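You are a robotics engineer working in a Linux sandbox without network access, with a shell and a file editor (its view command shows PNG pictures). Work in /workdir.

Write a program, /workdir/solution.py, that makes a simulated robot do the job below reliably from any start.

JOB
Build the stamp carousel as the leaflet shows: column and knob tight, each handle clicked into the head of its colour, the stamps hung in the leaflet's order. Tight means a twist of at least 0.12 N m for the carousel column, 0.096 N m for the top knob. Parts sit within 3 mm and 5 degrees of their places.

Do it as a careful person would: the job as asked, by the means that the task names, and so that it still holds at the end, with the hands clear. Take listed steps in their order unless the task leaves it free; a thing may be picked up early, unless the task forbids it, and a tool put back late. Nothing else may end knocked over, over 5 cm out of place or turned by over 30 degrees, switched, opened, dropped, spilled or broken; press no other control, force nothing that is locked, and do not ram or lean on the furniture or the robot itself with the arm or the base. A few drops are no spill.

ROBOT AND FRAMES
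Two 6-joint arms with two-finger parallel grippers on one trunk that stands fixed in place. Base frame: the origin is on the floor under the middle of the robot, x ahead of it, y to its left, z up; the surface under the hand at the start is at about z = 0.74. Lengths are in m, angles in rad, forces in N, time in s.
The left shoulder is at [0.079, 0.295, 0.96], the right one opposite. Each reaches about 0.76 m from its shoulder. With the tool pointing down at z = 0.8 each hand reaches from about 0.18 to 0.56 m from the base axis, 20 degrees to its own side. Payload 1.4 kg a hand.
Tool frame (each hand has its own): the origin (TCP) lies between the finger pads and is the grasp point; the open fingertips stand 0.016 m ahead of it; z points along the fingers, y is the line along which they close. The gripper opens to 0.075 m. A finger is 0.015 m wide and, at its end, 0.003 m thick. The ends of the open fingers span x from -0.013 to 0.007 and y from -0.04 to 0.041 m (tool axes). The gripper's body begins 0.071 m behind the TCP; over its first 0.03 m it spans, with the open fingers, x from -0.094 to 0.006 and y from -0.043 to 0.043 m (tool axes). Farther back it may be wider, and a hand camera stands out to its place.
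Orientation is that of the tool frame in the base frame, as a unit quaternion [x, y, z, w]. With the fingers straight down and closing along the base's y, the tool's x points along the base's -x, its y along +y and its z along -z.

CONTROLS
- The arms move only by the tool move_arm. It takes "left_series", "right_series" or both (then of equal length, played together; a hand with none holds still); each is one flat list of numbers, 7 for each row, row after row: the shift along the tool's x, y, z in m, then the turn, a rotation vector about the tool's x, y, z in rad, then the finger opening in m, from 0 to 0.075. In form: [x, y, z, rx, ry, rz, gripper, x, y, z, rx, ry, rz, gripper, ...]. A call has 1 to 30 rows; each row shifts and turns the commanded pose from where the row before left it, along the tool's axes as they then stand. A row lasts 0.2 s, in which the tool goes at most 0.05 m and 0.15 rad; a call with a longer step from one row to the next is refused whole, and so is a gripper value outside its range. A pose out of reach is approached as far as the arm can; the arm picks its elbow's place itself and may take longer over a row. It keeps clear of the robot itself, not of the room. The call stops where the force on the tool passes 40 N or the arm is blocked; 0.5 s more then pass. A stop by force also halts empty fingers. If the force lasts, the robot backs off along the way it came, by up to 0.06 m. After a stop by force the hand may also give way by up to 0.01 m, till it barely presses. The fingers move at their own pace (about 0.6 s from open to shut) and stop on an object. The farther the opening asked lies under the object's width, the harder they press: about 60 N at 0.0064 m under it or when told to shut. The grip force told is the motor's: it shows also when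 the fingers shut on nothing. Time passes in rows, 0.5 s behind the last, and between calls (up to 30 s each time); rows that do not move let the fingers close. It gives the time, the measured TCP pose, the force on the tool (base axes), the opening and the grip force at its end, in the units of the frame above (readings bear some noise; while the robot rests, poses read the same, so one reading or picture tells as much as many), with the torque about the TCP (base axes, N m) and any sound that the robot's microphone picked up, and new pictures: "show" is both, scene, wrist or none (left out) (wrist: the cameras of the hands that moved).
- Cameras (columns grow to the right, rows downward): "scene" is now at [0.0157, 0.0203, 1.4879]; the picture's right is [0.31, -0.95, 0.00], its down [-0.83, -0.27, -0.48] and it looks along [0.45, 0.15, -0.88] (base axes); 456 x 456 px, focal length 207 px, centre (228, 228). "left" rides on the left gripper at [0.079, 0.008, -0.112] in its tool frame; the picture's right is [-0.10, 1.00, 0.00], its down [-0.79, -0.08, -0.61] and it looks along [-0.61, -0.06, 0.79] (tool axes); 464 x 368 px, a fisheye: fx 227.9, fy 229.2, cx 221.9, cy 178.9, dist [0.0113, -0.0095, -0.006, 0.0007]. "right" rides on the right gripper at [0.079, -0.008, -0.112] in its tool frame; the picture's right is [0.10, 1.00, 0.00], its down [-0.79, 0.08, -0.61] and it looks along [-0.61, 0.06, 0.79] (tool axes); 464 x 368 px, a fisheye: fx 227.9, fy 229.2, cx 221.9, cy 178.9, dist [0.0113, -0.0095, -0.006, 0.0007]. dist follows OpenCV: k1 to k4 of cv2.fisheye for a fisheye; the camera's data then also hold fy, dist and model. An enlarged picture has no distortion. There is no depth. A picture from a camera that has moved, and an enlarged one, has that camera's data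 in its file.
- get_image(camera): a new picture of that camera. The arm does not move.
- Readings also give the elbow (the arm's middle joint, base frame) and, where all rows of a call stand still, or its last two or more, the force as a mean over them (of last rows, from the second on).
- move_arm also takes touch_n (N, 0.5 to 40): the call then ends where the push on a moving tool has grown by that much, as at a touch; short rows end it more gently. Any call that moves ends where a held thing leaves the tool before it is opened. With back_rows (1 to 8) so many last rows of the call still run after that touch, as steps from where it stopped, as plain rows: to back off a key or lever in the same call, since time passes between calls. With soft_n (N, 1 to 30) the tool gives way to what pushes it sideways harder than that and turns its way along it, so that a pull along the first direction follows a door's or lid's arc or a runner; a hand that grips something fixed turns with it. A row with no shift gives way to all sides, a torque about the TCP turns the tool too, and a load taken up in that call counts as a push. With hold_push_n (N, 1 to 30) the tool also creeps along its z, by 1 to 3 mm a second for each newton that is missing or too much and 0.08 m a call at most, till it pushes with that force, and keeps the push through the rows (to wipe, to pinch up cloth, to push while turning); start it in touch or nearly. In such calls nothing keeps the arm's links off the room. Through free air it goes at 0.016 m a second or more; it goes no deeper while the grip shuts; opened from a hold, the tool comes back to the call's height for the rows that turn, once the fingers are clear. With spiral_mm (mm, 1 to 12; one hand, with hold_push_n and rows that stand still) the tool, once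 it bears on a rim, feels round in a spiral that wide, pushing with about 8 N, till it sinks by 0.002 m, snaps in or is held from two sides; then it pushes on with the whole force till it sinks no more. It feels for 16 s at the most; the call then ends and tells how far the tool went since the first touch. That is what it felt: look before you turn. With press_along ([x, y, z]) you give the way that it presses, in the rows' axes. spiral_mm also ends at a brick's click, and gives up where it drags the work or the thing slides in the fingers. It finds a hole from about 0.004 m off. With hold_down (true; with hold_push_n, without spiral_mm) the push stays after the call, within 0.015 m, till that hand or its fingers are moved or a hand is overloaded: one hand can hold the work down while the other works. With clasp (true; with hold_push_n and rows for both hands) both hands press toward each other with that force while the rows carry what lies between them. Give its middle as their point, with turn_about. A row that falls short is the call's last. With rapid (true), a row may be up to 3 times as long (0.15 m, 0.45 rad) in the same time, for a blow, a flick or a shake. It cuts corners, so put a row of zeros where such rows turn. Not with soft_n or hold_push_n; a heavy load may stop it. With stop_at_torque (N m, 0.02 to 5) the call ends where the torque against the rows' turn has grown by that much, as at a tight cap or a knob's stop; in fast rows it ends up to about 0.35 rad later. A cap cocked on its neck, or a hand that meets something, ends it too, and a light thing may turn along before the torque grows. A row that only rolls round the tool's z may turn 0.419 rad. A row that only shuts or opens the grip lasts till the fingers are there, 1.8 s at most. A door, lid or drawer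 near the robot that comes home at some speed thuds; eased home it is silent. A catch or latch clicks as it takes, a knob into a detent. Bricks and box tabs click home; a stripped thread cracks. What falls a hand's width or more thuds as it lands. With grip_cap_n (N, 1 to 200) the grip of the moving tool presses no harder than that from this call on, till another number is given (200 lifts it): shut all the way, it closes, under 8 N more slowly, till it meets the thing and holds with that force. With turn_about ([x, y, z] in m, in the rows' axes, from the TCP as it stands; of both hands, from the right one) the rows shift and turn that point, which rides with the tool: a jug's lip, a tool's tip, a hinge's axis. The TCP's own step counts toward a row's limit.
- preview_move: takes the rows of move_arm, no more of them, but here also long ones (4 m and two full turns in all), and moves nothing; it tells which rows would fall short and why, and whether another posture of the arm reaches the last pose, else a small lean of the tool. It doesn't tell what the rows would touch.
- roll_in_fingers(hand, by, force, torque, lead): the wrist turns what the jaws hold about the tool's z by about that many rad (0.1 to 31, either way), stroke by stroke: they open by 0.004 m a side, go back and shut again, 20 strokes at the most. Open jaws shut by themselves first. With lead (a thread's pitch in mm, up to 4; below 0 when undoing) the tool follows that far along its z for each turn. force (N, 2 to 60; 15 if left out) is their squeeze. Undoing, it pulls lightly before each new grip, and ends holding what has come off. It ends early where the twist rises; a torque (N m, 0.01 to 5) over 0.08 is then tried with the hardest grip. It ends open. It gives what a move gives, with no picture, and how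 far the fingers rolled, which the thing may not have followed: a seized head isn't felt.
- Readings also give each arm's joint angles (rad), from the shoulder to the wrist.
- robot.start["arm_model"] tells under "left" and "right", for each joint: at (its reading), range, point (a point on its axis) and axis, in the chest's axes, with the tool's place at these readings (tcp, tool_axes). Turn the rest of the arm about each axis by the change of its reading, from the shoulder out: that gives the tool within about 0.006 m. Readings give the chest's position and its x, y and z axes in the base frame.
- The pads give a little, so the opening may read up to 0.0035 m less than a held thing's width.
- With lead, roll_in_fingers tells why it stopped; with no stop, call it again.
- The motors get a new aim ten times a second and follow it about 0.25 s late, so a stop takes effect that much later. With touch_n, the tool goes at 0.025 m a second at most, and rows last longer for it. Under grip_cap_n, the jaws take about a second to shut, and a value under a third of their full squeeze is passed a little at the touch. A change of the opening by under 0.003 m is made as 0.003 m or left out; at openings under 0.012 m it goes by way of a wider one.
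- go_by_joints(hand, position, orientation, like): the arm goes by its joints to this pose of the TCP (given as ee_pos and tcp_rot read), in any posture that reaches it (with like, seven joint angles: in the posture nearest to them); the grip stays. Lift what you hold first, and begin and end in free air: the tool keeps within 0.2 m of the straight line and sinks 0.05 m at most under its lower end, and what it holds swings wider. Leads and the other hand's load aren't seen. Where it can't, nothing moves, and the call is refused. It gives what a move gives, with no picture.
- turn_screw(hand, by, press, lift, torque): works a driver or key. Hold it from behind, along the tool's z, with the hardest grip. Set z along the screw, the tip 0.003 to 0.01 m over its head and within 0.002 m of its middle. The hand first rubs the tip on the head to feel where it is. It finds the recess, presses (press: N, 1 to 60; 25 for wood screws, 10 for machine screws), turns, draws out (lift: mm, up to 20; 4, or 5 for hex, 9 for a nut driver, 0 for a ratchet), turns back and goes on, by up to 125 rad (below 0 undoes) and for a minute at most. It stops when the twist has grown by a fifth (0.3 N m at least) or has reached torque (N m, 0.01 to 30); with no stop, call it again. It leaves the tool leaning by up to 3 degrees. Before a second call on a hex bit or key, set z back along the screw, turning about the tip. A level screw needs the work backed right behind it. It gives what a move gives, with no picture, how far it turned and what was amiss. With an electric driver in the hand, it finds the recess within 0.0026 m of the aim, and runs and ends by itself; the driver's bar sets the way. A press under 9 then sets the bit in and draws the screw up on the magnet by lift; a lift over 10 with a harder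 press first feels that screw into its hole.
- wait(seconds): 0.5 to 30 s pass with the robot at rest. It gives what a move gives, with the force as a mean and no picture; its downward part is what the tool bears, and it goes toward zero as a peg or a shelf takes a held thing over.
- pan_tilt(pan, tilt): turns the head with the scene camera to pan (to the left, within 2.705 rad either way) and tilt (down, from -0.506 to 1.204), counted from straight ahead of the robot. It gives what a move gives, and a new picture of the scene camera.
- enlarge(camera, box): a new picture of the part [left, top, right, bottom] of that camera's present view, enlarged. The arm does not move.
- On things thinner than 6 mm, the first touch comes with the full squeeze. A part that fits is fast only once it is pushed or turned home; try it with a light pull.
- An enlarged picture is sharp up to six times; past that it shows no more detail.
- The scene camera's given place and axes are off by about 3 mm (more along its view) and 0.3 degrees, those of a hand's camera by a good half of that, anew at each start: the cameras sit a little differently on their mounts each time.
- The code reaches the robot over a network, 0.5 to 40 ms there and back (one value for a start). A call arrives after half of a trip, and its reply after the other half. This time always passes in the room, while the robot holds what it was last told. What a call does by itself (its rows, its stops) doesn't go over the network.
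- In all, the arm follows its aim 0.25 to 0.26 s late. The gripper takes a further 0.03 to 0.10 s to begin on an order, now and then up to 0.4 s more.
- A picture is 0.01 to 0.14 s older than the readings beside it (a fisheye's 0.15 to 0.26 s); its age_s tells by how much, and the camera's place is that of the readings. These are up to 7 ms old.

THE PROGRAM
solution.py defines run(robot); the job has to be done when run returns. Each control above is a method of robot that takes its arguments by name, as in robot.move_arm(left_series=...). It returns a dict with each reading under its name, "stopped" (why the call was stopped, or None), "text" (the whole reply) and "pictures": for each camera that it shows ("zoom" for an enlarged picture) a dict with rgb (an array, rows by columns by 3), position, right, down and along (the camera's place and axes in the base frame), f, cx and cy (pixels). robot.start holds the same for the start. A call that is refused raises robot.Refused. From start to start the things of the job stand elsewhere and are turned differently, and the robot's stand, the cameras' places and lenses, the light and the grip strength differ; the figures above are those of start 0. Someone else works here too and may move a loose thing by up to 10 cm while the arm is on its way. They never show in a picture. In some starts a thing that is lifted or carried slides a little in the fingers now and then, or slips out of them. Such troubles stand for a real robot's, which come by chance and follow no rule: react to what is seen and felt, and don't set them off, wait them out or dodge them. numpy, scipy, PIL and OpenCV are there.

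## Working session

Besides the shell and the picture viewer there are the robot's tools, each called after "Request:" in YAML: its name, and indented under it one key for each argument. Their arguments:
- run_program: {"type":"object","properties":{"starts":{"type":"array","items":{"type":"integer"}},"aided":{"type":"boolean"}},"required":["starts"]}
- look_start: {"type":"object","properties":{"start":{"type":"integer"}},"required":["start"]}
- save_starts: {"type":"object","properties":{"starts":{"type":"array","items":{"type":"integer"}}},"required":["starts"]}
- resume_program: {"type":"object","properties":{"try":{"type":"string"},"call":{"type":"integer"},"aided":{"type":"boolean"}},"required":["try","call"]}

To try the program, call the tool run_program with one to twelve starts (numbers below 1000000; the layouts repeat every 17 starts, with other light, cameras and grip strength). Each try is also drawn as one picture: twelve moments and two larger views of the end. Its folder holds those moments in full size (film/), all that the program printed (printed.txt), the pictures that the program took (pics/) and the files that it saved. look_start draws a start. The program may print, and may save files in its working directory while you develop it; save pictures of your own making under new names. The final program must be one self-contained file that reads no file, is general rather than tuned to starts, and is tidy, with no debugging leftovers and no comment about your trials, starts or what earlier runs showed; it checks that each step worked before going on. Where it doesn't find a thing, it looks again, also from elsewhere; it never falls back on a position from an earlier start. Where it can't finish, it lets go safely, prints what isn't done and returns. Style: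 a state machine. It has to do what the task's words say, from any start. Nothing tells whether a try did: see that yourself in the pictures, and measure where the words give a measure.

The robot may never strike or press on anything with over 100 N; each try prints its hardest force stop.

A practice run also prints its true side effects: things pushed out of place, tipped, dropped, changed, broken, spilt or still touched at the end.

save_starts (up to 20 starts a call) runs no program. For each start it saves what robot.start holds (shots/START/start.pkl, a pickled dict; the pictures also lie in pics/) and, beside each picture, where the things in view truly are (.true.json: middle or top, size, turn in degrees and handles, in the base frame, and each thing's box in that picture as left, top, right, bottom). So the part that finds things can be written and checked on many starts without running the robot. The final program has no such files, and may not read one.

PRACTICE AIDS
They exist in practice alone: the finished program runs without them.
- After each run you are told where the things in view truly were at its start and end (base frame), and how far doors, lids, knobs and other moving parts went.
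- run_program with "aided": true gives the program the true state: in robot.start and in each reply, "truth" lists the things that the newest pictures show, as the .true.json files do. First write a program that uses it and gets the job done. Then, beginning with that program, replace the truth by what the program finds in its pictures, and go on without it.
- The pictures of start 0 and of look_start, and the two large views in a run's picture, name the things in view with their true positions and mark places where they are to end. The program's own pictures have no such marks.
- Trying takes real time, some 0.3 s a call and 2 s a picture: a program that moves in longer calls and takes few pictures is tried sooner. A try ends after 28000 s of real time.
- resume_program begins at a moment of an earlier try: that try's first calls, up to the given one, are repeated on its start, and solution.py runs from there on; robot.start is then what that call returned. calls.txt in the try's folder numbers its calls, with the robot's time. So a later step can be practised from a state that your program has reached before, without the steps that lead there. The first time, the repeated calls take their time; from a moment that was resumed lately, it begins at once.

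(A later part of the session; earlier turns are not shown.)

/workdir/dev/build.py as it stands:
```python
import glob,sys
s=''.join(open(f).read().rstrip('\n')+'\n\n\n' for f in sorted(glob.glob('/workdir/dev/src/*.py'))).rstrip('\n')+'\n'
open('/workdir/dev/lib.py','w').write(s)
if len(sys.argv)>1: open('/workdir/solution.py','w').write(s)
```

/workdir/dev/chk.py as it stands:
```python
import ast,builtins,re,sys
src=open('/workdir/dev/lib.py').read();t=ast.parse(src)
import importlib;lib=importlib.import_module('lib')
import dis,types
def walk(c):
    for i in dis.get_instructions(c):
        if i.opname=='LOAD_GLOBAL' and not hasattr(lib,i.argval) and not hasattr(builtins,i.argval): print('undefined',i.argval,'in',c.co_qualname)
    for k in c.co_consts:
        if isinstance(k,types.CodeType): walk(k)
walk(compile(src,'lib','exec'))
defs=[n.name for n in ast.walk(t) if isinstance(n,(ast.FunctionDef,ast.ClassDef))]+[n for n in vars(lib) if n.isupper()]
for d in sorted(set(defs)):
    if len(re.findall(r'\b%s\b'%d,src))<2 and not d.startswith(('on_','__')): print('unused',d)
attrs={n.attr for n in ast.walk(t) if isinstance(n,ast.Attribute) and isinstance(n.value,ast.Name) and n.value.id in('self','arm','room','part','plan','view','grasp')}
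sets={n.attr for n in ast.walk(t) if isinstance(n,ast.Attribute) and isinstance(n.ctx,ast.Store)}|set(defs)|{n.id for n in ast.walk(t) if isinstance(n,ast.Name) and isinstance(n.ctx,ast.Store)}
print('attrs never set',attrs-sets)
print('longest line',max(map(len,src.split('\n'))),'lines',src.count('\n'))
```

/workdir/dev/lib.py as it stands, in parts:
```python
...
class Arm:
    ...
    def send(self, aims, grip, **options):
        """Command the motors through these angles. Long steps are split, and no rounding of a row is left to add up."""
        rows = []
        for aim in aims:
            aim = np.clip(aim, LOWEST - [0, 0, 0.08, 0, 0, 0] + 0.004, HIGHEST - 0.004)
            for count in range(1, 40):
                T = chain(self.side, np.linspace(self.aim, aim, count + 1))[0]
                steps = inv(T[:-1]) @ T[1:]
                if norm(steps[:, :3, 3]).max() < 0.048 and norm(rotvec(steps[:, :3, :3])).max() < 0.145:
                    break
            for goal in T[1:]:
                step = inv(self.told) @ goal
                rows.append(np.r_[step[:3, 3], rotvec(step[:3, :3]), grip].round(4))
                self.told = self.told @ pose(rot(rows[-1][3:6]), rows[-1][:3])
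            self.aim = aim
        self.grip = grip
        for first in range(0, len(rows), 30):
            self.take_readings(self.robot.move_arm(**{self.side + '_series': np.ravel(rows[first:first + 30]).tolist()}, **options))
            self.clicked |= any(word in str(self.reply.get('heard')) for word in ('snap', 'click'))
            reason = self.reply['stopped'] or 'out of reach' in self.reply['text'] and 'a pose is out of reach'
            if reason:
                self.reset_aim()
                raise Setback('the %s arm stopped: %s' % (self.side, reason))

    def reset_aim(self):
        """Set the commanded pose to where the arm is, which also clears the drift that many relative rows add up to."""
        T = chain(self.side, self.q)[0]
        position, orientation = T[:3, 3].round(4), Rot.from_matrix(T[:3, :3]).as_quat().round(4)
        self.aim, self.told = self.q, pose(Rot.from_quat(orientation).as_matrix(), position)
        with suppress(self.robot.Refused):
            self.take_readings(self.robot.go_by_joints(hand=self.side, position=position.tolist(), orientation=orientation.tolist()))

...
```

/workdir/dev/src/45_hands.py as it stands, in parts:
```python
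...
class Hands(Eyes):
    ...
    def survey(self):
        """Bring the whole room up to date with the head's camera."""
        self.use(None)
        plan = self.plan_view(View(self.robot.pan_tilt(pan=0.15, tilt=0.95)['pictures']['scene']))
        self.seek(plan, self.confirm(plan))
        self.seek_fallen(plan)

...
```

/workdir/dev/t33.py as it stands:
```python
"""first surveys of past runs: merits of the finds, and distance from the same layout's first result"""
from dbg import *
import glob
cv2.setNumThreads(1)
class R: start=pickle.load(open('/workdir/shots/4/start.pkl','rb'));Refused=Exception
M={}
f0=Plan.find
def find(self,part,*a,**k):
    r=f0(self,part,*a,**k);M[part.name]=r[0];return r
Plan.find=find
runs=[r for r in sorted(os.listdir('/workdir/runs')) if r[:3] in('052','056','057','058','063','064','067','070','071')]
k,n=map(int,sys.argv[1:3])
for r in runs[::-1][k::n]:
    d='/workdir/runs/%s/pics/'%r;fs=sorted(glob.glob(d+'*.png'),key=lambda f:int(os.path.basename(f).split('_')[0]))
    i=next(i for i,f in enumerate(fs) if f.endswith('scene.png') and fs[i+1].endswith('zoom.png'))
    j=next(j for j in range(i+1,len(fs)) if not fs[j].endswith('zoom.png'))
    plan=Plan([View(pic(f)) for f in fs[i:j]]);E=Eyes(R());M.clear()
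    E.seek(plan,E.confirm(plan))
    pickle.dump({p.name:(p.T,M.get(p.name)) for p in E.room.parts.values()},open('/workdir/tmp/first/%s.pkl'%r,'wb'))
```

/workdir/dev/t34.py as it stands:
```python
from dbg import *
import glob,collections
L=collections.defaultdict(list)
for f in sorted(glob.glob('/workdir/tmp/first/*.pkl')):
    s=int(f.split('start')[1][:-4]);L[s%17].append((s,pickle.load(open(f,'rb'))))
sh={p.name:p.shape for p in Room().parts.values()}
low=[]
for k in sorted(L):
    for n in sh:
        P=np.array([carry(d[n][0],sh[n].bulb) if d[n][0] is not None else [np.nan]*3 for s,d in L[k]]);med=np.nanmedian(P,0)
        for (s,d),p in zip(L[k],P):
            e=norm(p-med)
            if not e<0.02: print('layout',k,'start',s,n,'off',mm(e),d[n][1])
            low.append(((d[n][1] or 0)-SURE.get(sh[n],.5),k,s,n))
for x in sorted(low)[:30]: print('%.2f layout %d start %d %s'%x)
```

```bash
cd /workdir/dev; python3 build.py; mv /workdir/tmp/first /workdir/tmp/first_old; mkdir /workdir/tmp/first; export OMP_NUM_THREADS=1 OPENBLAS_NUM_THREADS=1; python3 t33.py 0 2 & python3 t33.py 1 2; wait; python3 t34.py | head -16
```

```text
Still running in the background as job /tmp/bash_jobs.1000/f71264675b88 (pid 23250).
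```

```bash
for i in $(seq 55); do [ -f /tmp/bash_jobs.1000/f71264675b88/rc ] && break; sleep 10; done; ls /workdir/tmp/first | wc -l; cat /tmp/bash_jobs.1000/f71264675b88/{rc,stdout,stderr}
```

```text
108
0
0.07 layout 0 start 34 knob
0.07 layout 0 start 17 knob
0.08 layout 15 start 66 green handle
0.08 layout 0 start 51 knob
0.08 layout 15 start 100 green handle
0.08 layout 15 start 83 green handle
0.09 layout 13 start 47 green handle
0.09 layout 13 start 30 green handle
0.09 layout 15 start 134 green handle
0.10 layout 15 start 32 green handle
0.10 layout 13 start 98 green handle
0.10 layout 9 start 128 green handle
0.10 layout 14 start 99 purple handle
0.10 layout 1 start 52 blue handle
0.11 layout 7 start 126 green handle
0.11 layout 1 start 103 green handle
```

```bash
cd /workdir/dev && python3 build.py x && python3 chk.py && cp /workdir/solution.py /workdir/tmp/solution_v3.py && cp -r src /workdir/tmp/src_v3 && grep -n -i -E "open\(|pickle|truth|debug|start [0-9]|trial|earlier run|/workdir" /workdir/solution.py
```

```text
attrs never set set()
longest line 146 lines 2345
```

Request:
run_program:
  starts: [140,151,152,153,154,155,156,157,158,159,160,161]
  aided: false

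```text
start 140: the program ran to its end; ended at 1917 s after 991 calls; force stops 0; side effects: none; picture: runs/072_start140/film.png
truly, at the start (base frame, m): carousel foot middle [0.387, 0.126, 0.757], turned -2.0 degrees; stamp wheel middle [0.299, 0.315, 0.752], turned 163.0 degrees; brass collar middle [0.258, 0.153, 0.745], turned 158.0 degrees; stamp head middle [0.671, -0.225, 0.752], turned 176.0 degrees; stamp head middle [0.35, -0.127, 0.752], turned 40.0 degrees; stamp head middle [0.426, -0.242, 0.752], turned 107.0 degrees; stamp head middle [0.478, 0.027, 0.752], turned -60.0 degrees; stamp head middle [0.212, 0.028, 0.752], turned -135.0 degrees; stamp head middle [0.274, -0.081, 0.752], turned 103.0 degrees; carousel column middle [0.453, 0.272, 0.751], turned -21.0 degrees; top knob middle [0.244, 0.1, 0.754], turned -51.0 degrees; stamp handle middle [0.275, 0.003, 0.752], turned -171.0 degrees; stamp handle middle [0.268, -0.212, 0.752], turned -129.0 degrees; stamp handle middle [0.332, 0.025, 0.752], turned 174.0 degrees; stamp handle middle [0.397, 0.025, 0.752], turned 149.0 degrees; stamp handle middle [0.493, -0.248, 0.752], turned -80.0 degrees
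truly, at the end (base frame, m): carousel foot middle [0.391, 0.192, 0.757], turned -3.0 degrees; stamp wheel middle [0.391, 0.191, 0.869], turned -170.0 degrees; brass collar middle [0.391, 0.191, 0.887], turned -151.0 degrees; stamp head middle [0.427, 0.147, 0.819], turned 152.0 degrees; top knob middle [0.391, 0.192, 0.907], turned 109.0 degrees; stamp handle middle [0.448, 0.202, 0.853], turned 139.0 degrees; stamp handle middle [0.411, 0.246, 0.853], turned -1.0 degrees; stamp handle middle [0.353, 0.237, 0.853], turned -104.0 degrees; stamp handle middle [0.332, 0.182, 0.853], turned -159.0 degrees; stamp handle middle [0.37, 0.137, 0.853], turned -129.0 degrees; stamp handle middle [0.427, 0.147, 0.853], turned 102.0 degrees; care tray middle [0.36, 0.67, 0.755], turned -90.0 degrees; handle block middle [0.45, -0.11, 0.748], turned -90.0 degrees
The stamp carousel is built.

start 151: the program ran to its end; ended at 1986 s after 1060 calls; force stops 0; side effects: none; picture: runs/072_start151/film.png
truly, at the start (base frame, m): carousel foot middle [0.442, 0.214, 0.757], turned 156.0 degrees; stamp wheel middle [0.524, 0.427, 0.752], turned -101.0 degrees; brass collar middle [0.548, 0.174, 0.745], turned 94.0 degrees; stamp head middle [0.454, -0.19, 0.752], turned -175.0 degrees; stamp head middle [0.512, 0.093, 0.752], turned 135.0 degrees; stamp head middle [0.398, -0.167, 0.752], turned 105.0 degrees; stamp head middle [0.634, 0.091, 0.752], turned -92.0 degrees; stamp head middle [0.435, -0.009, 0.752], turned -90.0 degrees; stamp head middle [0.438, -0.067, 0.752], turned -129.0 degrees; carousel column middle [0.579, 0.281, 0.751], turned 54.0 degrees; top knob middle [0.336, 0.174, 0.754], turned -95.0 degrees; stamp handle middle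 [0.388, 0.047, 0.752], turned -160.0 degrees; stamp handle middle [0.664, -0.189, 0.752], turned 83.0 degrees; stamp handle middle [0.596, 0.161, 0.752], turned -83.0 degrees; stamp handle middle [0.353, -0.04, 0.752], turned -147.0 degrees; stamp handle middle [0.576, 0.08, 0.752], turned -63.0 degrees
truly, at the end (base frame, m): carousel foot middle [0.41, 0.324, 0.757], turned 153.0 degrees; stamp wheel middle [0.41, 0.324, 0.869], turned -116.0 degrees; brass collar middle [0.41, 0.324, 0.887], turned 115.0 degrees; stamp head middle [0.352, 0.32, 0.819], turned -19.0 degrees; stamp head middle [0.383, 0.272, 0.819], turned -7.0 degrees; stamp head middle [0.441, 0.276, 0.819], turned -116.0 degrees; top knob middle [0.41, 0.324, 0.907], turned 17.0 degrees; stamp handle middle [0.468, 0.328, 0.853], turned -86.0 degrees; stamp handle middle [0.436, 0.375, 0.853], turned -88.0 degrees; stamp handle middle [0.377, 0.372, 0.853], turned -125.0 degrees; stamp handle middle [0.352, 0.32, 0.853], turned -116.0 degrees; stamp handle middle [0.383, 0.272, 0.853], turned -91.0 degrees; stamp handle middle [0.441, 0.276, 0.853], turned 140.0 degrees; care tray middle [0.46, 0.72, 0.755], turned -90.0 degrees
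The stamp carousel is built.

start 152: the program ran to its end; ended at 2147 s after 1125 calls; force stops 0; side effects: none; picture: runs/072_start152/film.png
truly, at the start (base frame, m): carousel foot middle [0.437, 0.137, 0.757], turned -11.0 degrees; stamp wheel middle [0.497, 0.394, 0.752], turned 179.0 degrees; brass collar middle [0.356, 0.39, 0.745], turned 92.0 degrees; stamp head middle [0.27, 0.16, 0.752], turned 95.0 degrees; stamp head middle [0.594, -0.245, 0.752], turned 174.0 degrees; stamp head middle [0.364, -0.189, 0.752], turned 2.0 degrees; stamp head middle [0.567, 0.012, 0.752], turned -74.0 degrees; stamp head middle [0.287, 0.024, 0.752], turned -105.0 degrees; stamp head middle [0.395, -0.134, 0.752], turned 153.0 degrees; carousel column middle [0.327, 0.146, 0.751], turned -165.0 degrees; top knob middle [0.384, 0.311, 0.754], turned -94.0 degrees; stamp handle middle [0.54, 0.119, 0.752], turned -94.0 degrees; stamp handle middle [0.67, -0.17, 0.752], turned 93.0 degrees; stamp handle middle [0.501, -0.235, 0.752], turned 156.0 degrees; stamp handle middle [0.4, -0.058, 0.752], turned -99.0 degrees; stamp handle middle [0.309, -0.037, 0.752], turned -155.0 degrees
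truly, at the end (base frame, m): carousel foot middle [0.425, 0.258, 0.757], turned -11.0 degrees; stamp wheel middle [0.425, 0.257, 0.869], turned 158.0 degrees; brass collar middle [0.424, 0.257, 0.887], turned -11.0 degrees; stamp head middle [0.372, 0.279, 0.819], turned -27.0 degrees; stamp head middle [0.379, 0.221, 0.819], turned -137.0 degrees; stamp head middle [0.433, 0.2, 0.819], turned 152.0 degrees; top knob middle [0.425, 0.258, 0.907], turned -65.0 degrees; stamp handle middle [0.48, 0.235, 0.853], turned -3.0 degrees; stamp handle middle [0.472, 0.294, 0.853], turned -101.0 degrees; stamp handle middle [0.417, 0.317, 0.853], turned -145.0 degrees; stamp handle middle [0.372, 0.279, 0.853], turned -144.0 degrees; stamp handle middle [0.379, 0.221, 0.853], turned 24.0 degrees; stamp handle middle [0.433, 0.2, 0.853], turned 109.0 degrees; care tray middle [0.41, 0.67, 0.755], turned -90.0 degrees
The stamp carousel is built.

start 153: the program ran to its end; ended at 1958 s after 1035 calls; force stops 0; side effects: none; picture: runs/072_start153/film.png
truly, at the start (base frame, m): carousel foot middle [0.418, 0.264, 0.757], turned -169.0 degrees; stamp wheel middle [0.442, 0.45, 0.752], turned -17.0 degrees; brass collar middle [0.395, 0.112, 0.745], turned -8.0 degrees; stamp head middle [0.341, 0.029, 0.752], turned -74.0 degrees; stamp head middle [0.315, 0.183, 0.752], turned 6.0 degrees; stamp head middle [0.288, 0.089, 0.752], turned 155.0 degrees; stamp head middle [0.631, -0.178, 0.752], turned -127.0 degrees; stamp head middle [0.644, -0.008, 0.752], turned -115.0 degrees; stamp head middle [0.336, -0.175, 0.752], turned 66.0 degrees; carousel column middle [0.5, 0.063, 0.751], turned 134.0 degrees; top knob middle [0.551,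 0.052, 0.754], turned 13.0 degrees; stamp handle middle [0.468, 0.13, 0.752], turned 138.0 degrees; stamp handle middle [0.3, -0.073, 0.752], turned 83.0 degrees; stamp handle middle [0.544, 0.262, 0.752], turned -136.0 degrees; stamp handle middle [0.374, -0.074, 0.752], turned 45.0 degrees; stamp handle middle [0.542, 0.159, 0.752], turned -82.0 degrees
truly, at the end (base frame, m): carousel foot middle [0.357, 0.329, 0.757], turned -171.0 degrees; stamp wheel middle [0.357, 0.328, 0.869], turned -37.0 degrees; brass collar middle [0.357, 0.328, 0.887], turned 27.0 degrees; stamp head middle [0.35, 0.269, 0.819], turned -127.0 degrees; stamp head middle [0.404, 0.292, 0.819], turned 118.0 degrees; top knob middle [0.357, 0.329, 0.907], turned 177.0 degrees; stamp handle middle [0.412, 0.352, 0.853], turned 124.0 degrees; stamp handle middle [0.364, 0.387, 0.853], turned -10.0 degrees; stamp handle middle [0.31, 0.365, 0.853], turned 42.0 degrees; stamp handle middle [0.305, 0.306, 0.853], turned -116.0 degrees; stamp handle middle [0.35, 0.269, 0.853], turned -82.0 degrees; stamp handle middle [0.404, 0.292, 0.853], turned -56.0 degrees; care tray middle [0.41, 0.72, 0.755], turned -90.0 degrees
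The stamp carousel is built.

start 154: the program ran to its end; ended at 2199 s after 1182 calls; force stops 0; side effects: none; picture: runs/072_start154/film.png
truly, at the start (base frame, m): carousel foot middle [0.51, -0.04, 0.757], turned 93.0 degrees; stamp wheel middle [0.518, 0.316, 0.752], turned 177.0 degrees; brass collar middle [0.428, 0.088, 0.745], turned 137.0 degrees; stamp head middle [0.318, -0.199, 0.752], turned 176.0 degrees; stamp head middle [0.393, -0.025, 0.752], turned -3.0 degrees; stamp head middle [0.417, -0.193, 0.752], turned -134.0 degrees; stamp head middle [0.358, -0.126, 0.752], turned -45.0 degrees; stamp head middle [0.413, -0.122, 0.752], turned 12.0 degrees; stamp head middle [0.428, -0.358, 0.752], turned 51.0 degrees; carousel column middle [0.355, 0.236, 0.751], turned -179.0 degrees; top knob middle [0.452, 0.186, 0.754], turned -18.0 degrees; stamp handle middle [0.357, -0.284, 0.752], turned -165.0 degrees; stamp handle middle [0.599, 0.133, 0.752], turned -155.0 degrees; stamp handle middle [0.515, 0.109, 0.752], turned -27.0 degrees; stamp handle middle [0.725, -0.24, 0.752], turned 107.0 degrees; stamp handle middle [0.547, -0.315, 0.752], turned -177.0 degrees
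truly, at the end (base frame, m): carousel foot middle [0.378, 0.245, 0.757], turned 80.0 degrees; stamp wheel middle [0.378, 0.245, 0.869], turned 155.0 degrees; brass collar middle [0.378, 0.245, 0.887], turned -133.0 degrees; stamp head middle [0.326, 0.269, 0.819], turned 10.0 degrees; stamp head middle [0.33, 0.211, 0.819], turned 76.0 degrees; stamp head middle [0.383, 0.186, 0.819], turned 171.0 degrees; carousel column middle [0.378, 0.245, 0.833], turned 70.0 degrees; top knob middle [0.378, 0.245, 0.907], turned 58.0 degrees; stamp handle middle [0.431, 0.219, 0.853], turned 164.0 degrees; stamp handle middle [0.427, 0.278, 0.853], turned -5.0 degrees; stamp handle middle [0.373, 0.302, 0.853], turned 120.0 degrees; stamp handle middle [0.326, 0.269, 0.853], turned 126.0 degrees; stamp handle middle [0.33, 0.211, 0.853], turned 154.0 degrees; stamp handle middle [0.383, 0.186, 0.853], turned -175.0 degrees; care tray middle [0.46, 0.57, 0.755], turned -90.0 degrees; handle block middle [0.55, -0.208, 0.748], turned -89.0 degrees
The stamp carousel is built.

start 155: the program ran to its end; ended at 2218 s after 1170 calls; force stops 0; side effects: none; picture: runs/072_start155/film.png
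truly, at the start (base frame, m): carousel foot middle [0.458, 0.078, 0.757], turned -3.0 degrees; stamp wheel middle [0.541, 0.35, 0.752], turned 18.0 degrees; brass collar middle [0.531, 0.2, 0.745], turned -131.0 degrees; stamp head middle [0.332, 0.068, 0.752], turned -180.0 degrees; stamp head middle [0.369, -0.306, 0.752], turned 154.0 degrees; stamp head middle [0.425, -0.206, 0.752], turned 147.0 degrees; stamp head middle [0.441, -0.298, 0.752], turned 47.0 degrees; stamp head middle [0.402, -0.15, 0.752], turned 63.0 degrees; stamp head middle [0.525, -0.02, 0.752], turned -129.0 degrees; carousel column middle [0.629, 0.118, 0.751], turned -155.0 degrees; top knob middle [0.578, 0.147, 0.754], turned -72.0 degrees; stamp handle middle [0.535, -0.306, 0.752], turned -5.0 degrees; stamp handle middle [0.438, -0.091, 0.752], turned -45.0 degrees; stamp handle middle [0.616, -0.018, 0.752], turned 52.0 degrees; stamp handle middle [0.334, 0.232, 0.752], turned 64.0 degrees; stamp handle middle [0.693, -0.263, 0.752], turned 140.0 degrees
truly, at the end (base frame, m): carousel foot middle [0.384, 0.321, 0.757], turned -6.0 degrees; stamp wheel middle [0.384, 0.321, 0.869], turned 17.0 degrees; brass collar middle [0.384, 0.321, 0.887], turned -13.0 degrees; stamp head middle [0.342, 0.361, 0.819], turned -76.0 degrees; stamp head middle [0.328, 0.304, 0.819], turned 162.0 degrees; stamp head middle [0.369, 0.263, 0.819], turned 170.0 degrees; top knob middle [0.384, 0.321, 0.907], turned 6.0 degrees; stamp handle middle [0.44, 0.338, 0.853], turned -34.0 degrees; stamp handle middle [0.397, 0.378, 0.853], turned -16.0 degrees; stamp handle middle [0.342, 0.361, 0.853], turned -43.0 degrees; stamp handle middle [0.328, 0.304, 0.853], turned -85.0 degrees; stamp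 handle middle [0.369, 0.263, 0.853], turned -115.0 degrees; stamp handle middle [0.426, 0.281, 0.853], turned -114.0 degrees; care tray middle [0.46, 0.62, 0.755], turned -90.0 degrees
The stamp carousel is built.

start 156: the program ran to its end; ended at 2204 s after 1176 calls; force stops 0; side effects: none; picture: runs/072_start156/film.png
truly, at the start (base frame, m): carousel foot middle [0.56, 0.157, 0.757], turned 130.0 degrees; stamp wheel middle [0.5, 0.452, 0.752], turned -113.0 degrees; brass collar middle [0.524, 0.293, 0.745], turned 112.0 degrees; stamp head middle [0.353, 0.045, 0.752], turned 151.0 degrees; stamp head middle [0.453, -0.115, 0.752], turned 91.0 degrees; stamp head middle [0.414, -0.044, 0.752], turned 169.0 degrees; stamp head middle [0.693, -0.081, 0.752], turned 49.0 degrees; stamp head middle [0.335, -0.048, 0.752], turned 5.0 degrees; stamp head middle [0.339, -0.209, 0.752], turned 106.0 degrees; carousel column middle [0.355, 0.197, 0.751], turned -180.0 degrees; top knob middle [0.408, 0.108, 0.754], turned 54.0 degrees; stamp handle middle [0.51, -0.184, 0.752], turned -123.0 degrees; stamp handle middle [0.438, -0.221, 0.752], turned -118.0 degrees; stamp handle middle [0.413, 0.05, 0.752], turned -73.0 degrees; stamp handle middle [0.705, -0.152, 0.752], turned 134.0 degrees; stamp handle middle [0.385, -0.125, 0.752], turned -97.0 degrees
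truly, at the end (base frame, m): carousel foot middle [0.423, 0.265, 0.757], turned 124.0 degrees; stamp wheel middle [0.423, 0.264, 0.869], turned -133.0 degrees; brass collar middle [0.423, 0.264, 0.887], turned 98.0 degrees; stamp head middle [0.367, 0.278, 0.819], turned 55.0 degrees; stamp head middle [0.383, 0.222, 0.819], turned -125.0 degrees; top knob middle [0.423, 0.265, 0.907], turned 169.0 degrees; stamp handle middle [0.479, 0.251, 0.853], turned -55.0 degrees; stamp handle middle [0.462, 0.306, 0.853], turned -61.0 degrees; stamp handle middle [0.407, 0.32, 0.853], turned -99.0 degrees; stamp handle middle [0.367, 0.278, 0.853], turned -82.0 degrees; stamp handle middle [0.383, 0.222, 0.853], turned 77.0 degrees; stamp handle middle [0.439, 0.21, 0.853], turned 144.0 degrees; care tray middle [0.46, 0.72, 0.755], turned -90.0 degrees
Setback: the foot is not where it was
Setback: the left arm stopped: stopped in row 10 (left hand): the held thing left the tool; the commanded pose is now the measured one
The stamp carousel is built.

start 157: the program ran to its end; ended at 543 s after 231 calls; force stops 0; side effects: none; picture: runs/072_start157/film.png
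truly, at the start (base frame, m): carousel foot middle [0.387, 0.126, 0.757], turned -2.0 degrees; stamp wheel middle [0.299, 0.315, 0.752], turned 163.0 degrees; brass collar middle [0.258, 0.153, 0.745], turned 158.0 degrees; stamp head middle [0.671, -0.225, 0.752], turned 176.0 degrees; stamp head middle [0.35, -0.127, 0.752], turned 40.0 degrees; stamp head middle [0.426, -0.242, 0.752], turned 107.0 degrees; stamp head middle [0.478, 0.027, 0.752], turned -60.0 degrees; stamp head middle [0.212, 0.028, 0.752], turned -135.0 degrees; stamp head middle [0.274, -0.081, 0.752], turned 103.0 degrees; carousel column middle [0.453, 0.272, 0.751], turned -21.0 degrees; top knob middle [0.244, 0.1, 0.754], turned -51.0 degrees; stamp handle middle [0.275, 0.003, 0.752], turned -171.0 degrees; stamp handle middle [0.268, -0.212, 0.752], turned -129.0 degrees; stamp handle middle [0.332, 0.025, 0.752], turned 174.0 degrees; stamp handle middle [0.397, 0.025, 0.752], turned 149.0 degrees; stamp handle middle [0.493, -0.248, 0.752], turned -80.0 degrees
truly, at the end (base frame, m): carousel foot middle [0.382, 0.182, 0.757], turned -4.0 degrees; stamp wheel middle [0.299, 0.315, 0.752], turned 163.0 degrees; brass collar middle [0.224, 0.207, 0.745], turned 159.0 degrees; stamp head middle [0.671, -0.225, 0.752], turned 176.0 degrees; stamp head middle [0.35, -0.127, 0.752], turned 40.0 degrees; stamp head middle [0.426, -0.242, 0.752], turned 107.0 degrees; stamp head middle [0.478, 0.027, 0.752], turned -60.0 degrees; stamp head middle [0.212, 0.028, 0.752], turned -135.0 degrees; stamp head middle [0.274, -0.081, 0.752], turned 103.0 degrees; carousel column middle [0.429, 0.056, 0.751], turned 24.0 degrees; top knob middle [0.244, 0.1, 0.754], turned -51.0 degrees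; stamp handle middle [0.275, 0.003, 0.752], turned -171.0 degrees; stamp handle middle [0.268, -0.212, 0.752], turned -129.0 degrees; stamp handle middle [0.306, 0.032, 0.752], turned 160.0 degrees; stamp handle middle [0.339, 0.08, 0.752], turned 147.0 degrees; stamp handle middle [0.493, -0.248, 0.752], turned -80.0 degrees
Setback: the fingers did not close well on the column
Setback: the right arm stopped: a pose is out of reach
Setback: the column lies otherwise than was thought
Setback: the column is not where it was
Setback: the fingers did not close well on the column
Setback: the collar is not where it was
Setback: the column has slid in the fingers
Not done: column, wheel, collar, knob, red stamp, orange stamp, yellow stamp, green stamp, blue stamp, purple stamp

start 158: the program ran to its end; ended at 2052 s after 1081 calls; force stops 0; side effects: none; picture: runs/072_start158/film.png
truly, at the start (base frame, m): carousel foot middle [0.43, 0.06, 0.757], turned -90.0 degrees; stamp wheel middle [0.499, 0.358, 0.752], turned 92.0 degrees; brass collar middle [0.489, -0.031, 0.745], turned 43.0 degrees; stamp head middle [0.275, -0.259, 0.752], turned 141.0 degrees; stamp head middle [0.398, -0.137, 0.752], turned 76.0 degrees; stamp head middle [0.341, 0.028, 0.752], turned -116.0 degrees; stamp head middle [0.394, -0.283, 0.752], turned 13.0 degrees; stamp head middle [0.399, -0.048, 0.752], turned 156.0 degrees; stamp head middle [0.34, -0.17, 0.752], turned -71.0 degrees; carousel column middle [0.34, 0.243, 0.751], turned -170.0 degrees; top knob middle [0.535, 0.038, 0.754], turned 142.0 degrees; stamp handle middle [0.273, 0.115, 0.752], turned 165.0 degrees; stamp handle middle [0.55, 0.181, 0.752], turned -38.0 degrees; stamp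 handle middle [0.471, 0.206, 0.752], turned -86.0 degrees; stamp handle middle [0.55, -0.039, 0.752], turned 176.0 degrees; stamp handle middle [0.702, -0.242, 0.752], turned 119.0 degrees
truly, at the end (base frame, m): carousel foot middle [0.355, 0.292, 0.757], turned -100.0 degrees; stamp wheel middle [0.355, 0.292, 0.869], turned 146.0 degrees; brass collar middle [0.355, 0.292, 0.887], turned 77.0 degrees; stamp head middle [0.302, 0.267, 0.819], turned 116.0 degrees; stamp head middle [0.405, 0.26, 0.819], turned -15.0 degrees; top knob middle [0.355, 0.292, 0.907], turned -113.0 degrees; stamp handle middle [0.408, 0.318, 0.853], turned 152.0 degrees; stamp handle middle [0.359, 0.351, 0.853], turned -114.0 degrees; stamp handle middle [0.306, 0.325, 0.853], turned -104.0 degrees; stamp handle middle [0.302, 0.267, 0.853], turned -71.0 degrees; stamp handle middle [0.35, 0.233, 0.853], turned 114.0 degrees; stamp handle middle [0.405, 0.26, 0.853], turned 169.0 degrees; care tray middle [0.41, 0.62, 0.755], turned -90.0 degrees; handle block middle [0.5, -0.16, 0.748], turned -90.0 degrees
The stamp carousel is built.

start 159: the program ran to its end; ended at 1925 s after 1014 calls; force stops 0; side effects: none; picture: runs/072_start159/film.png
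truly, at the start (base frame, m): carousel foot middle [0.527, 0.201, 0.757], turned -79.0 degrees; stamp wheel middle [0.398, 0.403, 0.752], turned -144.0 degrees; brass collar middle [0.469, 0.018, 0.745], turned 163.0 degrees; stamp head middle [0.318, -0.091, 0.752], turned 168.0 degrees; stamp head middle [0.369, -0.183, 0.752], turned -163.0 degrees; stamp head middle [0.412, 0.251, 0.752], turned 98.0 degrees; stamp head middle [0.614, -0.188, 0.752], turned 108.0 degrees; stamp head middle [0.375, -0.068, 0.752], turned 123.0 degrees; stamp head middle [0.445, 0.076, 0.752], turned 151.0 degrees; carousel column middle [0.323, 0.113, 0.751], turned -176.0 degrees; top knob middle [0.549, 0.367, 0.754], turned 134.0 degrees; stamp handle middle [0.444, -0.157, 0.752], turned -13.0 degrees; stamp handle middle [0.524, -0.187, 0.752], turned 47.0 degrees; stamp handle middle [0.592, 0.025, 0.778], turned -90.0 degrees; stamp handle middle [0.319, -0.005, 0.752], turned 124.0 degrees; stamp handle middle [0.708, -0.103, 0.752], turned -102.0 degrees
truly, at the end (base frame, m): carousel foot middle [0.397, 0.244, 0.757], turned -82.0 degrees; stamp wheel middle [0.396, 0.244, 0.869], turned -164.0 degrees; brass collar middle [0.397, 0.244, 0.887], turned -171.0 degrees; stamp head middle [0.34, 0.229, 0.819], turned 166.0 degrees; stamp head middle [0.438, 0.203, 0.819], turned 170.0 degrees; top knob middle [0.397, 0.244, 0.907], turned 129.0 degrees; stamp handle middle [0.453, 0.259, 0.853], turned -30.0 degrees; stamp handle middle [0.411, 0.3, 0.853], turned -95.0 degrees; stamp handle middle [0.353, 0.284, 0.853], turned -74.0 degrees; stamp handle middle [0.34, 0.229, 0.853], turned -155.0 degrees; stamp handle middle [0.382, 0.188, 0.853], turned -83.0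 degrees; stamp handle middle [0.438, 0.203, 0.853], turned -171.0 degrees; care tray middle [0.46, 0.72, 0.755], turned -90.0 degrees
The stamp carousel is built.

start 160: the program ran to its end; ended at 2031 s after 1090 calls; force stops 0; side effects: none; picture: runs/072_start160/film.png
truly, at the start (base frame, m): carousel foot middle [0.478, 0.188, 0.757], turned -87.0 degrees; stamp wheel middle [0.453, 0.444, 0.752], turned -84.0 degrees; stamp head middle [0.381, 0.165, 0.752], turned 2.0 degrees; stamp head middle [0.405, -0.105, 0.752], turned -45.0 degrees; stamp head middle [0.607, 0.151, 0.752], turned 61.0 degrees; stamp head middle [0.435, -0.18, 0.752], turned -169.0 degrees; stamp head middle [0.389, 0.068, 0.752], turned 139.0 degrees; carousel column middle [0.343, 0.352, 0.751], turned -20.0 degrees; top knob middle [0.327, 0.401, 0.754], turned -102.0 degrees; stamp handle middle [0.433, -0.026, 0.752], turned -56.0 degrees; stamp handle middle [0.344, -0.042, 0.752], turned -151.0 degrees; stamp handle middle [0.583, 0.067, 0.752], turned 170.0 degrees; stamp handle middle [0.545, 0.297, 0.752], turned 132.0 degrees; stamp handle middle [0.37, -0.174, 0.752], turned 46.0 degrees; stamp handle middle [0.681, -0.109, 0.752], turned 17.0 degrees; handle block middle [0.55, -0.06, 0.748], turned -90.0 degrees
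truly, at the end (base frame, m): carousel foot middle [0.441, 0.285, 0.757], turned -91.0 degrees; stamp wheel middle [0.441, 0.285, 0.869], turned -117.0 degrees; brass collar middle [0.441, 0.285, 0.887], turned 161.0 degrees; stamp head middle [0.383, 0.283, 0.819], turned -66.0 degrees; stamp head middle [0.415, 0.232, 0.819], turned 81.0 degrees; stamp head middle [0.475, 0.235, 0.819], turned 150.0 degrees; top knob middle [0.441, 0.285, 0.907], turned 151.0 degrees; stamp handle middle [0.501, 0.288, 0.853], turned -81.0 degrees; stamp handle middle [0.469, 0.338, 0.853], turned -7.0 degrees; stamp handle middle [0.411, 0.333, 0.853], turned 167.0 degrees; stamp handle middle [0.383, 0.283, 0.853], turned -155.0 degrees; stamp handle middle [0.415, 0.232, 0.853], turned -68.0 degrees; stamp handle middle [0.475, 0.235, 0.853], turned -43.0 degrees; care tray middle [0.46, 0.72, 0.755], turned -90.0 degrees
The stamp carousel is built.

start 161: the program ran to its end; ended at 2235 s after 1179 calls; force stops 0; side effects: none; picture: runs/072_start161/film.png
truly, at the start (base frame, m): carousel foot middle [0.496, 0.145, 0.757], turned 86.0 degrees; stamp wheel middle [0.439, 0.347, 0.752], turned 61.0 degrees; brass collar middle [0.313, 0.012, 0.745], turned -18.0 degrees; stamp head middle [0.463, 0.017, 0.752], turned -175.0 degrees; stamp head middle [0.312, 0.2, 0.752], turned 164.0 degrees; stamp head middle [0.333, -0.178, 0.752], turned -82.0 degrees; stamp head middle [0.71, -0.163, 0.752], turned -47.0 degrees; stamp head middle [0.651, -0.225, 0.752], turned 119.0 degrees; stamp head middle [0.285, -0.047, 0.752], turned 137.0 degrees; carousel column middle [0.519, 0.023, 0.751], turned -46.0 degrees; top knob middle [0.377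, 0.19, 0.754], turned 101.0 degrees; stamp handle middle [0.374, 0.081, 0.752], turned -115.0 degrees; stamp handle middle [0.399, -0.111, 0.752], turned -105.0 degrees; stamp handle middle [0.397, -0.236, 0.752], turned -153.0 degrees; stamp handle middle [0.263, 0.125, 0.752], turned 50.0 degrees; stamp handle middle [0.401, -0.008, 0.752], turned 58.0 degrees
truly, at the end (base frame, m): carousel foot middle [0.409, 0.194, 0.757], turned 86.0 degrees; stamp wheel middle [0.408, 0.194, 0.869], turned 35.0 degrees; brass collar middle [0.408, 0.195, 0.887], turned 96.0 degrees; stamp head middle [0.359, 0.161, 0.819], turned 163.0 degrees; stamp head middle [0.412, 0.138, 0.819], turned 140.0 degrees; top knob middle [0.409, 0.194, 0.907], turned 153.0 degrees; stamp handle middle [0.46, 0.169, 0.853], turned -175.0 degrees; stamp handle middle [0.457, 0.228, 0.853], turned -104.0 degrees; stamp handle middle [0.403, 0.254, 0.853], turned 56.0 degrees; stamp handle middle [0.356, 0.219, 0.853], turned -130.0 degrees; stamp handle middle [0.359, 0.161, 0.853], turned -167.0 degrees; stamp handle middle [0.412, 0.138, 0.853], turned -66.0 degrees; care tray middle [0.41, 0.67, 0.755], turned -90.0 degrees
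Setback: the foot is not where it was
The stamp carousel is built.
```

```bash
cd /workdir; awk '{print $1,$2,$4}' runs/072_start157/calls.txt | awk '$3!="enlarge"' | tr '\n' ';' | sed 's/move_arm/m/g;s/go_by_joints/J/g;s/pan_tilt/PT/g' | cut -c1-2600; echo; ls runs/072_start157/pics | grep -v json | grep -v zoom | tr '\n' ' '
```

```text
1 0.8 J;2 1.5 J;3 5.0 m;4 5.8 J;5 9.5 m;6 10.2 J;7 11.4 PT;17 42.0 m;18 42.7 m;19 47.6 m;20 48.3 m;21 56.4 m;22 57.1 m;23 63.0 m;24 63.8 m;25 69.5 m;26 70.3 m;27 75.7 m;28 76.4 m;29 83.7 m;30 84.5 J;31 87.4 m;32 88.2 m;33 93.0 m;34 93.7 m;35 99.3 m;36 100.1 m;37 105.9 m;38 106.6 m;39 114.1 m;40 114.8 J;41 115.8 PT;50 145.2 m;51 145.9 m;52 148.8 m;53 150.2 m;54 152.3 m;55 153.4 m;56 154.6 m;57 157.3 m;58 161.7 m;59 162.4 J;60 163.4 PT;69 181.3 m;70 182.0 m;72 203.9 m;73 204.7 J;74 208.8 m;75 209.6 m;76 212.1 m;77 214.4 m;78 215.8 m;79 217.1 m;80 218.2 m;81 219.6 m;82 222.1 m;83 224.7 m;84 225.8 m;85 226.9 m;86 229.7 m;87 230.4 m;88 234.5 m;89 235.2 J;90 236.3 PT;99 261.0 m;100 261.7 J;101 268.7 m;102 270.1 m;103 270.8 J;104 271.8 PT;113 288.9 m;114 290.1 m;115 290.8 m;116 298.1 m;117 298.8 J;118 299.8 PT;127 320.4 m;128 321.2 m;129 327.9 m;130 328.6 J;131 329.6 PT;140 348.6 m;141 349.3 m;143 362.8 m;144 363.6 m;147 387.6 m;148 389.0 m;149 389.7 m;150 392.7 m;151 394.1 m;152 395.4 m;153 397.8 m;154 399.2 m;155 400.3 m;156 401.4 m;157 404.3 m;158 408.4 m;159 409.1 J;160 410.2 PT;169 434.6 m;170 435.3 m;171 437.9 m;172 439.2 m;173 440.8 m;174 443.1 m;175 444.2 m;176 446.4 m;177 454.0 m;178 454.8 m;179 457.5 m;180 458.7 m;181 459.8 m;182 462.5 m;183 463.3 m;184 468.6 m;185 469.3 J;186 470.3 PT;195 488.7 m;196 489.4 m;197 493.9 m;198 494.6 J;199 495.6 PT;208 508.6 m;209 509.3 m;210 512.0 m;211 515.9 m;212 517.1 m;213 519.2 m;214 524.3 m;215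 525.0 m;217 528.6 m;218 529.7 m;219 530.9 m;220 534.8 m;221 540.9 m;222 541.7 J;223 542.7 PT;

000_left.png 000_right.png 000_scene.png 009_scene.png 021_right.png 024_right.png 027_right.png 030_right.png 033_right.png 036_right.png 041_left.png 044_left.png 047_left.png 050_left.png 054_scene.png 065_left.png 076_scene.png 087_right.png 093_left.png 107_left.png 110_scene.png 125_scene.png 137_right.png 140_scene.png 151_left.png 154_scene.png 165_right.png 168_right.png 174_right.png 186_scene.png 197_left.png 205_left.png 211_left.png 214_scene.png 224_left.png 227_scene.png 237_left.png 244_left.png 252_scene.png 
```

View /workdir/runs/072_start157/film.png

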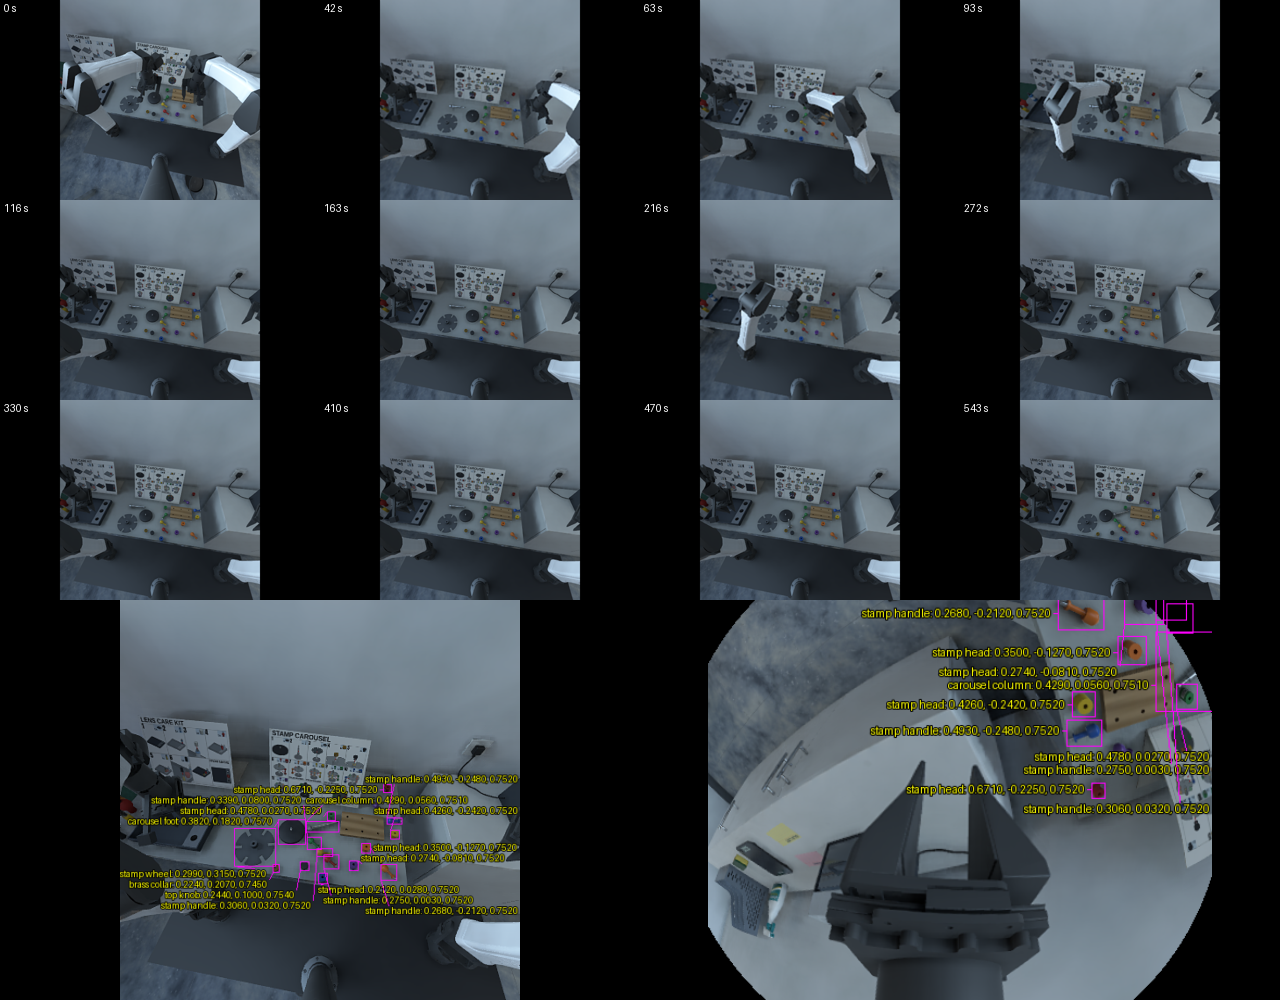

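```bash
cd /workdir && cp dev/wrapper.txt solution.py && sed -i 's/stop=lambda J: sum(J.setbacks.values())>=9/stop=lambda J: sum(J.setbacks.values())>=7 or "column" in J.tight/' solution.py && cat solution.py
```

```text
import sys
sys.path.insert(0,'/workdir/dev')
from dbg import *
def run(robot):
    drive(robot, stop=lambda J: sum(J.setbacks.values())>=7 or "column" in J.tight)
```

Request:
run_program:
  starts: [157]
  aided: false

```text
start 157: the program ran to its end; ended at 424 s after 199 calls; force stops 0; side effects: none; picture: runs/073_start157/film.png
truly, at the start (base frame, m): carousel foot middle [0.387, 0.126, 0.757], turned -2.0 degrees; stamp wheel middle [0.299, 0.315, 0.752], turned 163.0 degrees; brass collar middle [0.258, 0.153, 0.745], turned 158.0 degrees; stamp head middle [0.671, -0.225, 0.752], turned 176.0 degrees; stamp head middle [0.35, -0.127, 0.752], turned 40.0 degrees; stamp head middle [0.426, -0.242, 0.752], turned 107.0 degrees; stamp head middle [0.478, 0.027, 0.752], turned -60.0 degrees; stamp head middle [0.212, 0.028, 0.752], turned -135.0 degrees; stamp head middle [0.274, -0.081, 0.752], turned 103.0 degrees; carousel column middle [0.453, 0.272, 0.751], turned -21.0 degrees; top knob middle [0.244, 0.1, 0.754], turned -51.0 degrees; stamp handle middle [0.275, 0.003, 0.752], turned -171.0 degrees; stamp handle middle [0.268, -0.212, 0.752], turned -129.0 degrees; stamp handle middle [0.332, 0.025, 0.752], turned 174.0 degrees; stamp handle middle [0.397, 0.025, 0.752], turned 149.0 degrees; stamp handle middle [0.493, -0.248, 0.752], turned -80.0 degrees
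truly, at the end (base frame, m): carousel foot middle [0.391, 0.193, 0.757], turned -4.0 degrees; stamp wheel middle [0.299, 0.315, 0.752], turned 163.0 degrees; brass collar middle [0.258, 0.153, 0.745], turned 158.0 degrees; stamp head middle [0.671, -0.225, 0.752], turned 176.0 degrees; stamp head middle [0.35, -0.127, 0.752], turned 40.0 degrees; stamp head middle [0.426, -0.242, 0.752], turned 107.0 degrees; stamp head middle [0.478, 0.027, 0.752], turned -60.0 degrees; stamp head middle [0.212, 0.028, 0.752], turned -135.0 degrees; stamp head middle [0.274, -0.081, 0.752], turned 103.0 degrees; carousel column middle [0.391, 0.193, 0.833], turned -148.0 degrees; top knob middle [0.244, 0.1, 0.754], turned -51.0 degrees; stamp handle middle [0.275, 0.003, 0.752], turned -171.0 degrees; stamp handle middle [0.268, -0.212, 0.752], turned -129.0 degrees; stamp handle middle [0.332, 0.025, 0.752], turned 174.0 degrees; stamp handle middle [0.397, 0.025, 0.752], turned 149.0 degrees; stamp handle middle [0.493, -0.248, 0.752], turned -80.0 degrees
stopped at 199 LOOK
calls 199 robot 424 s real 428 s
```

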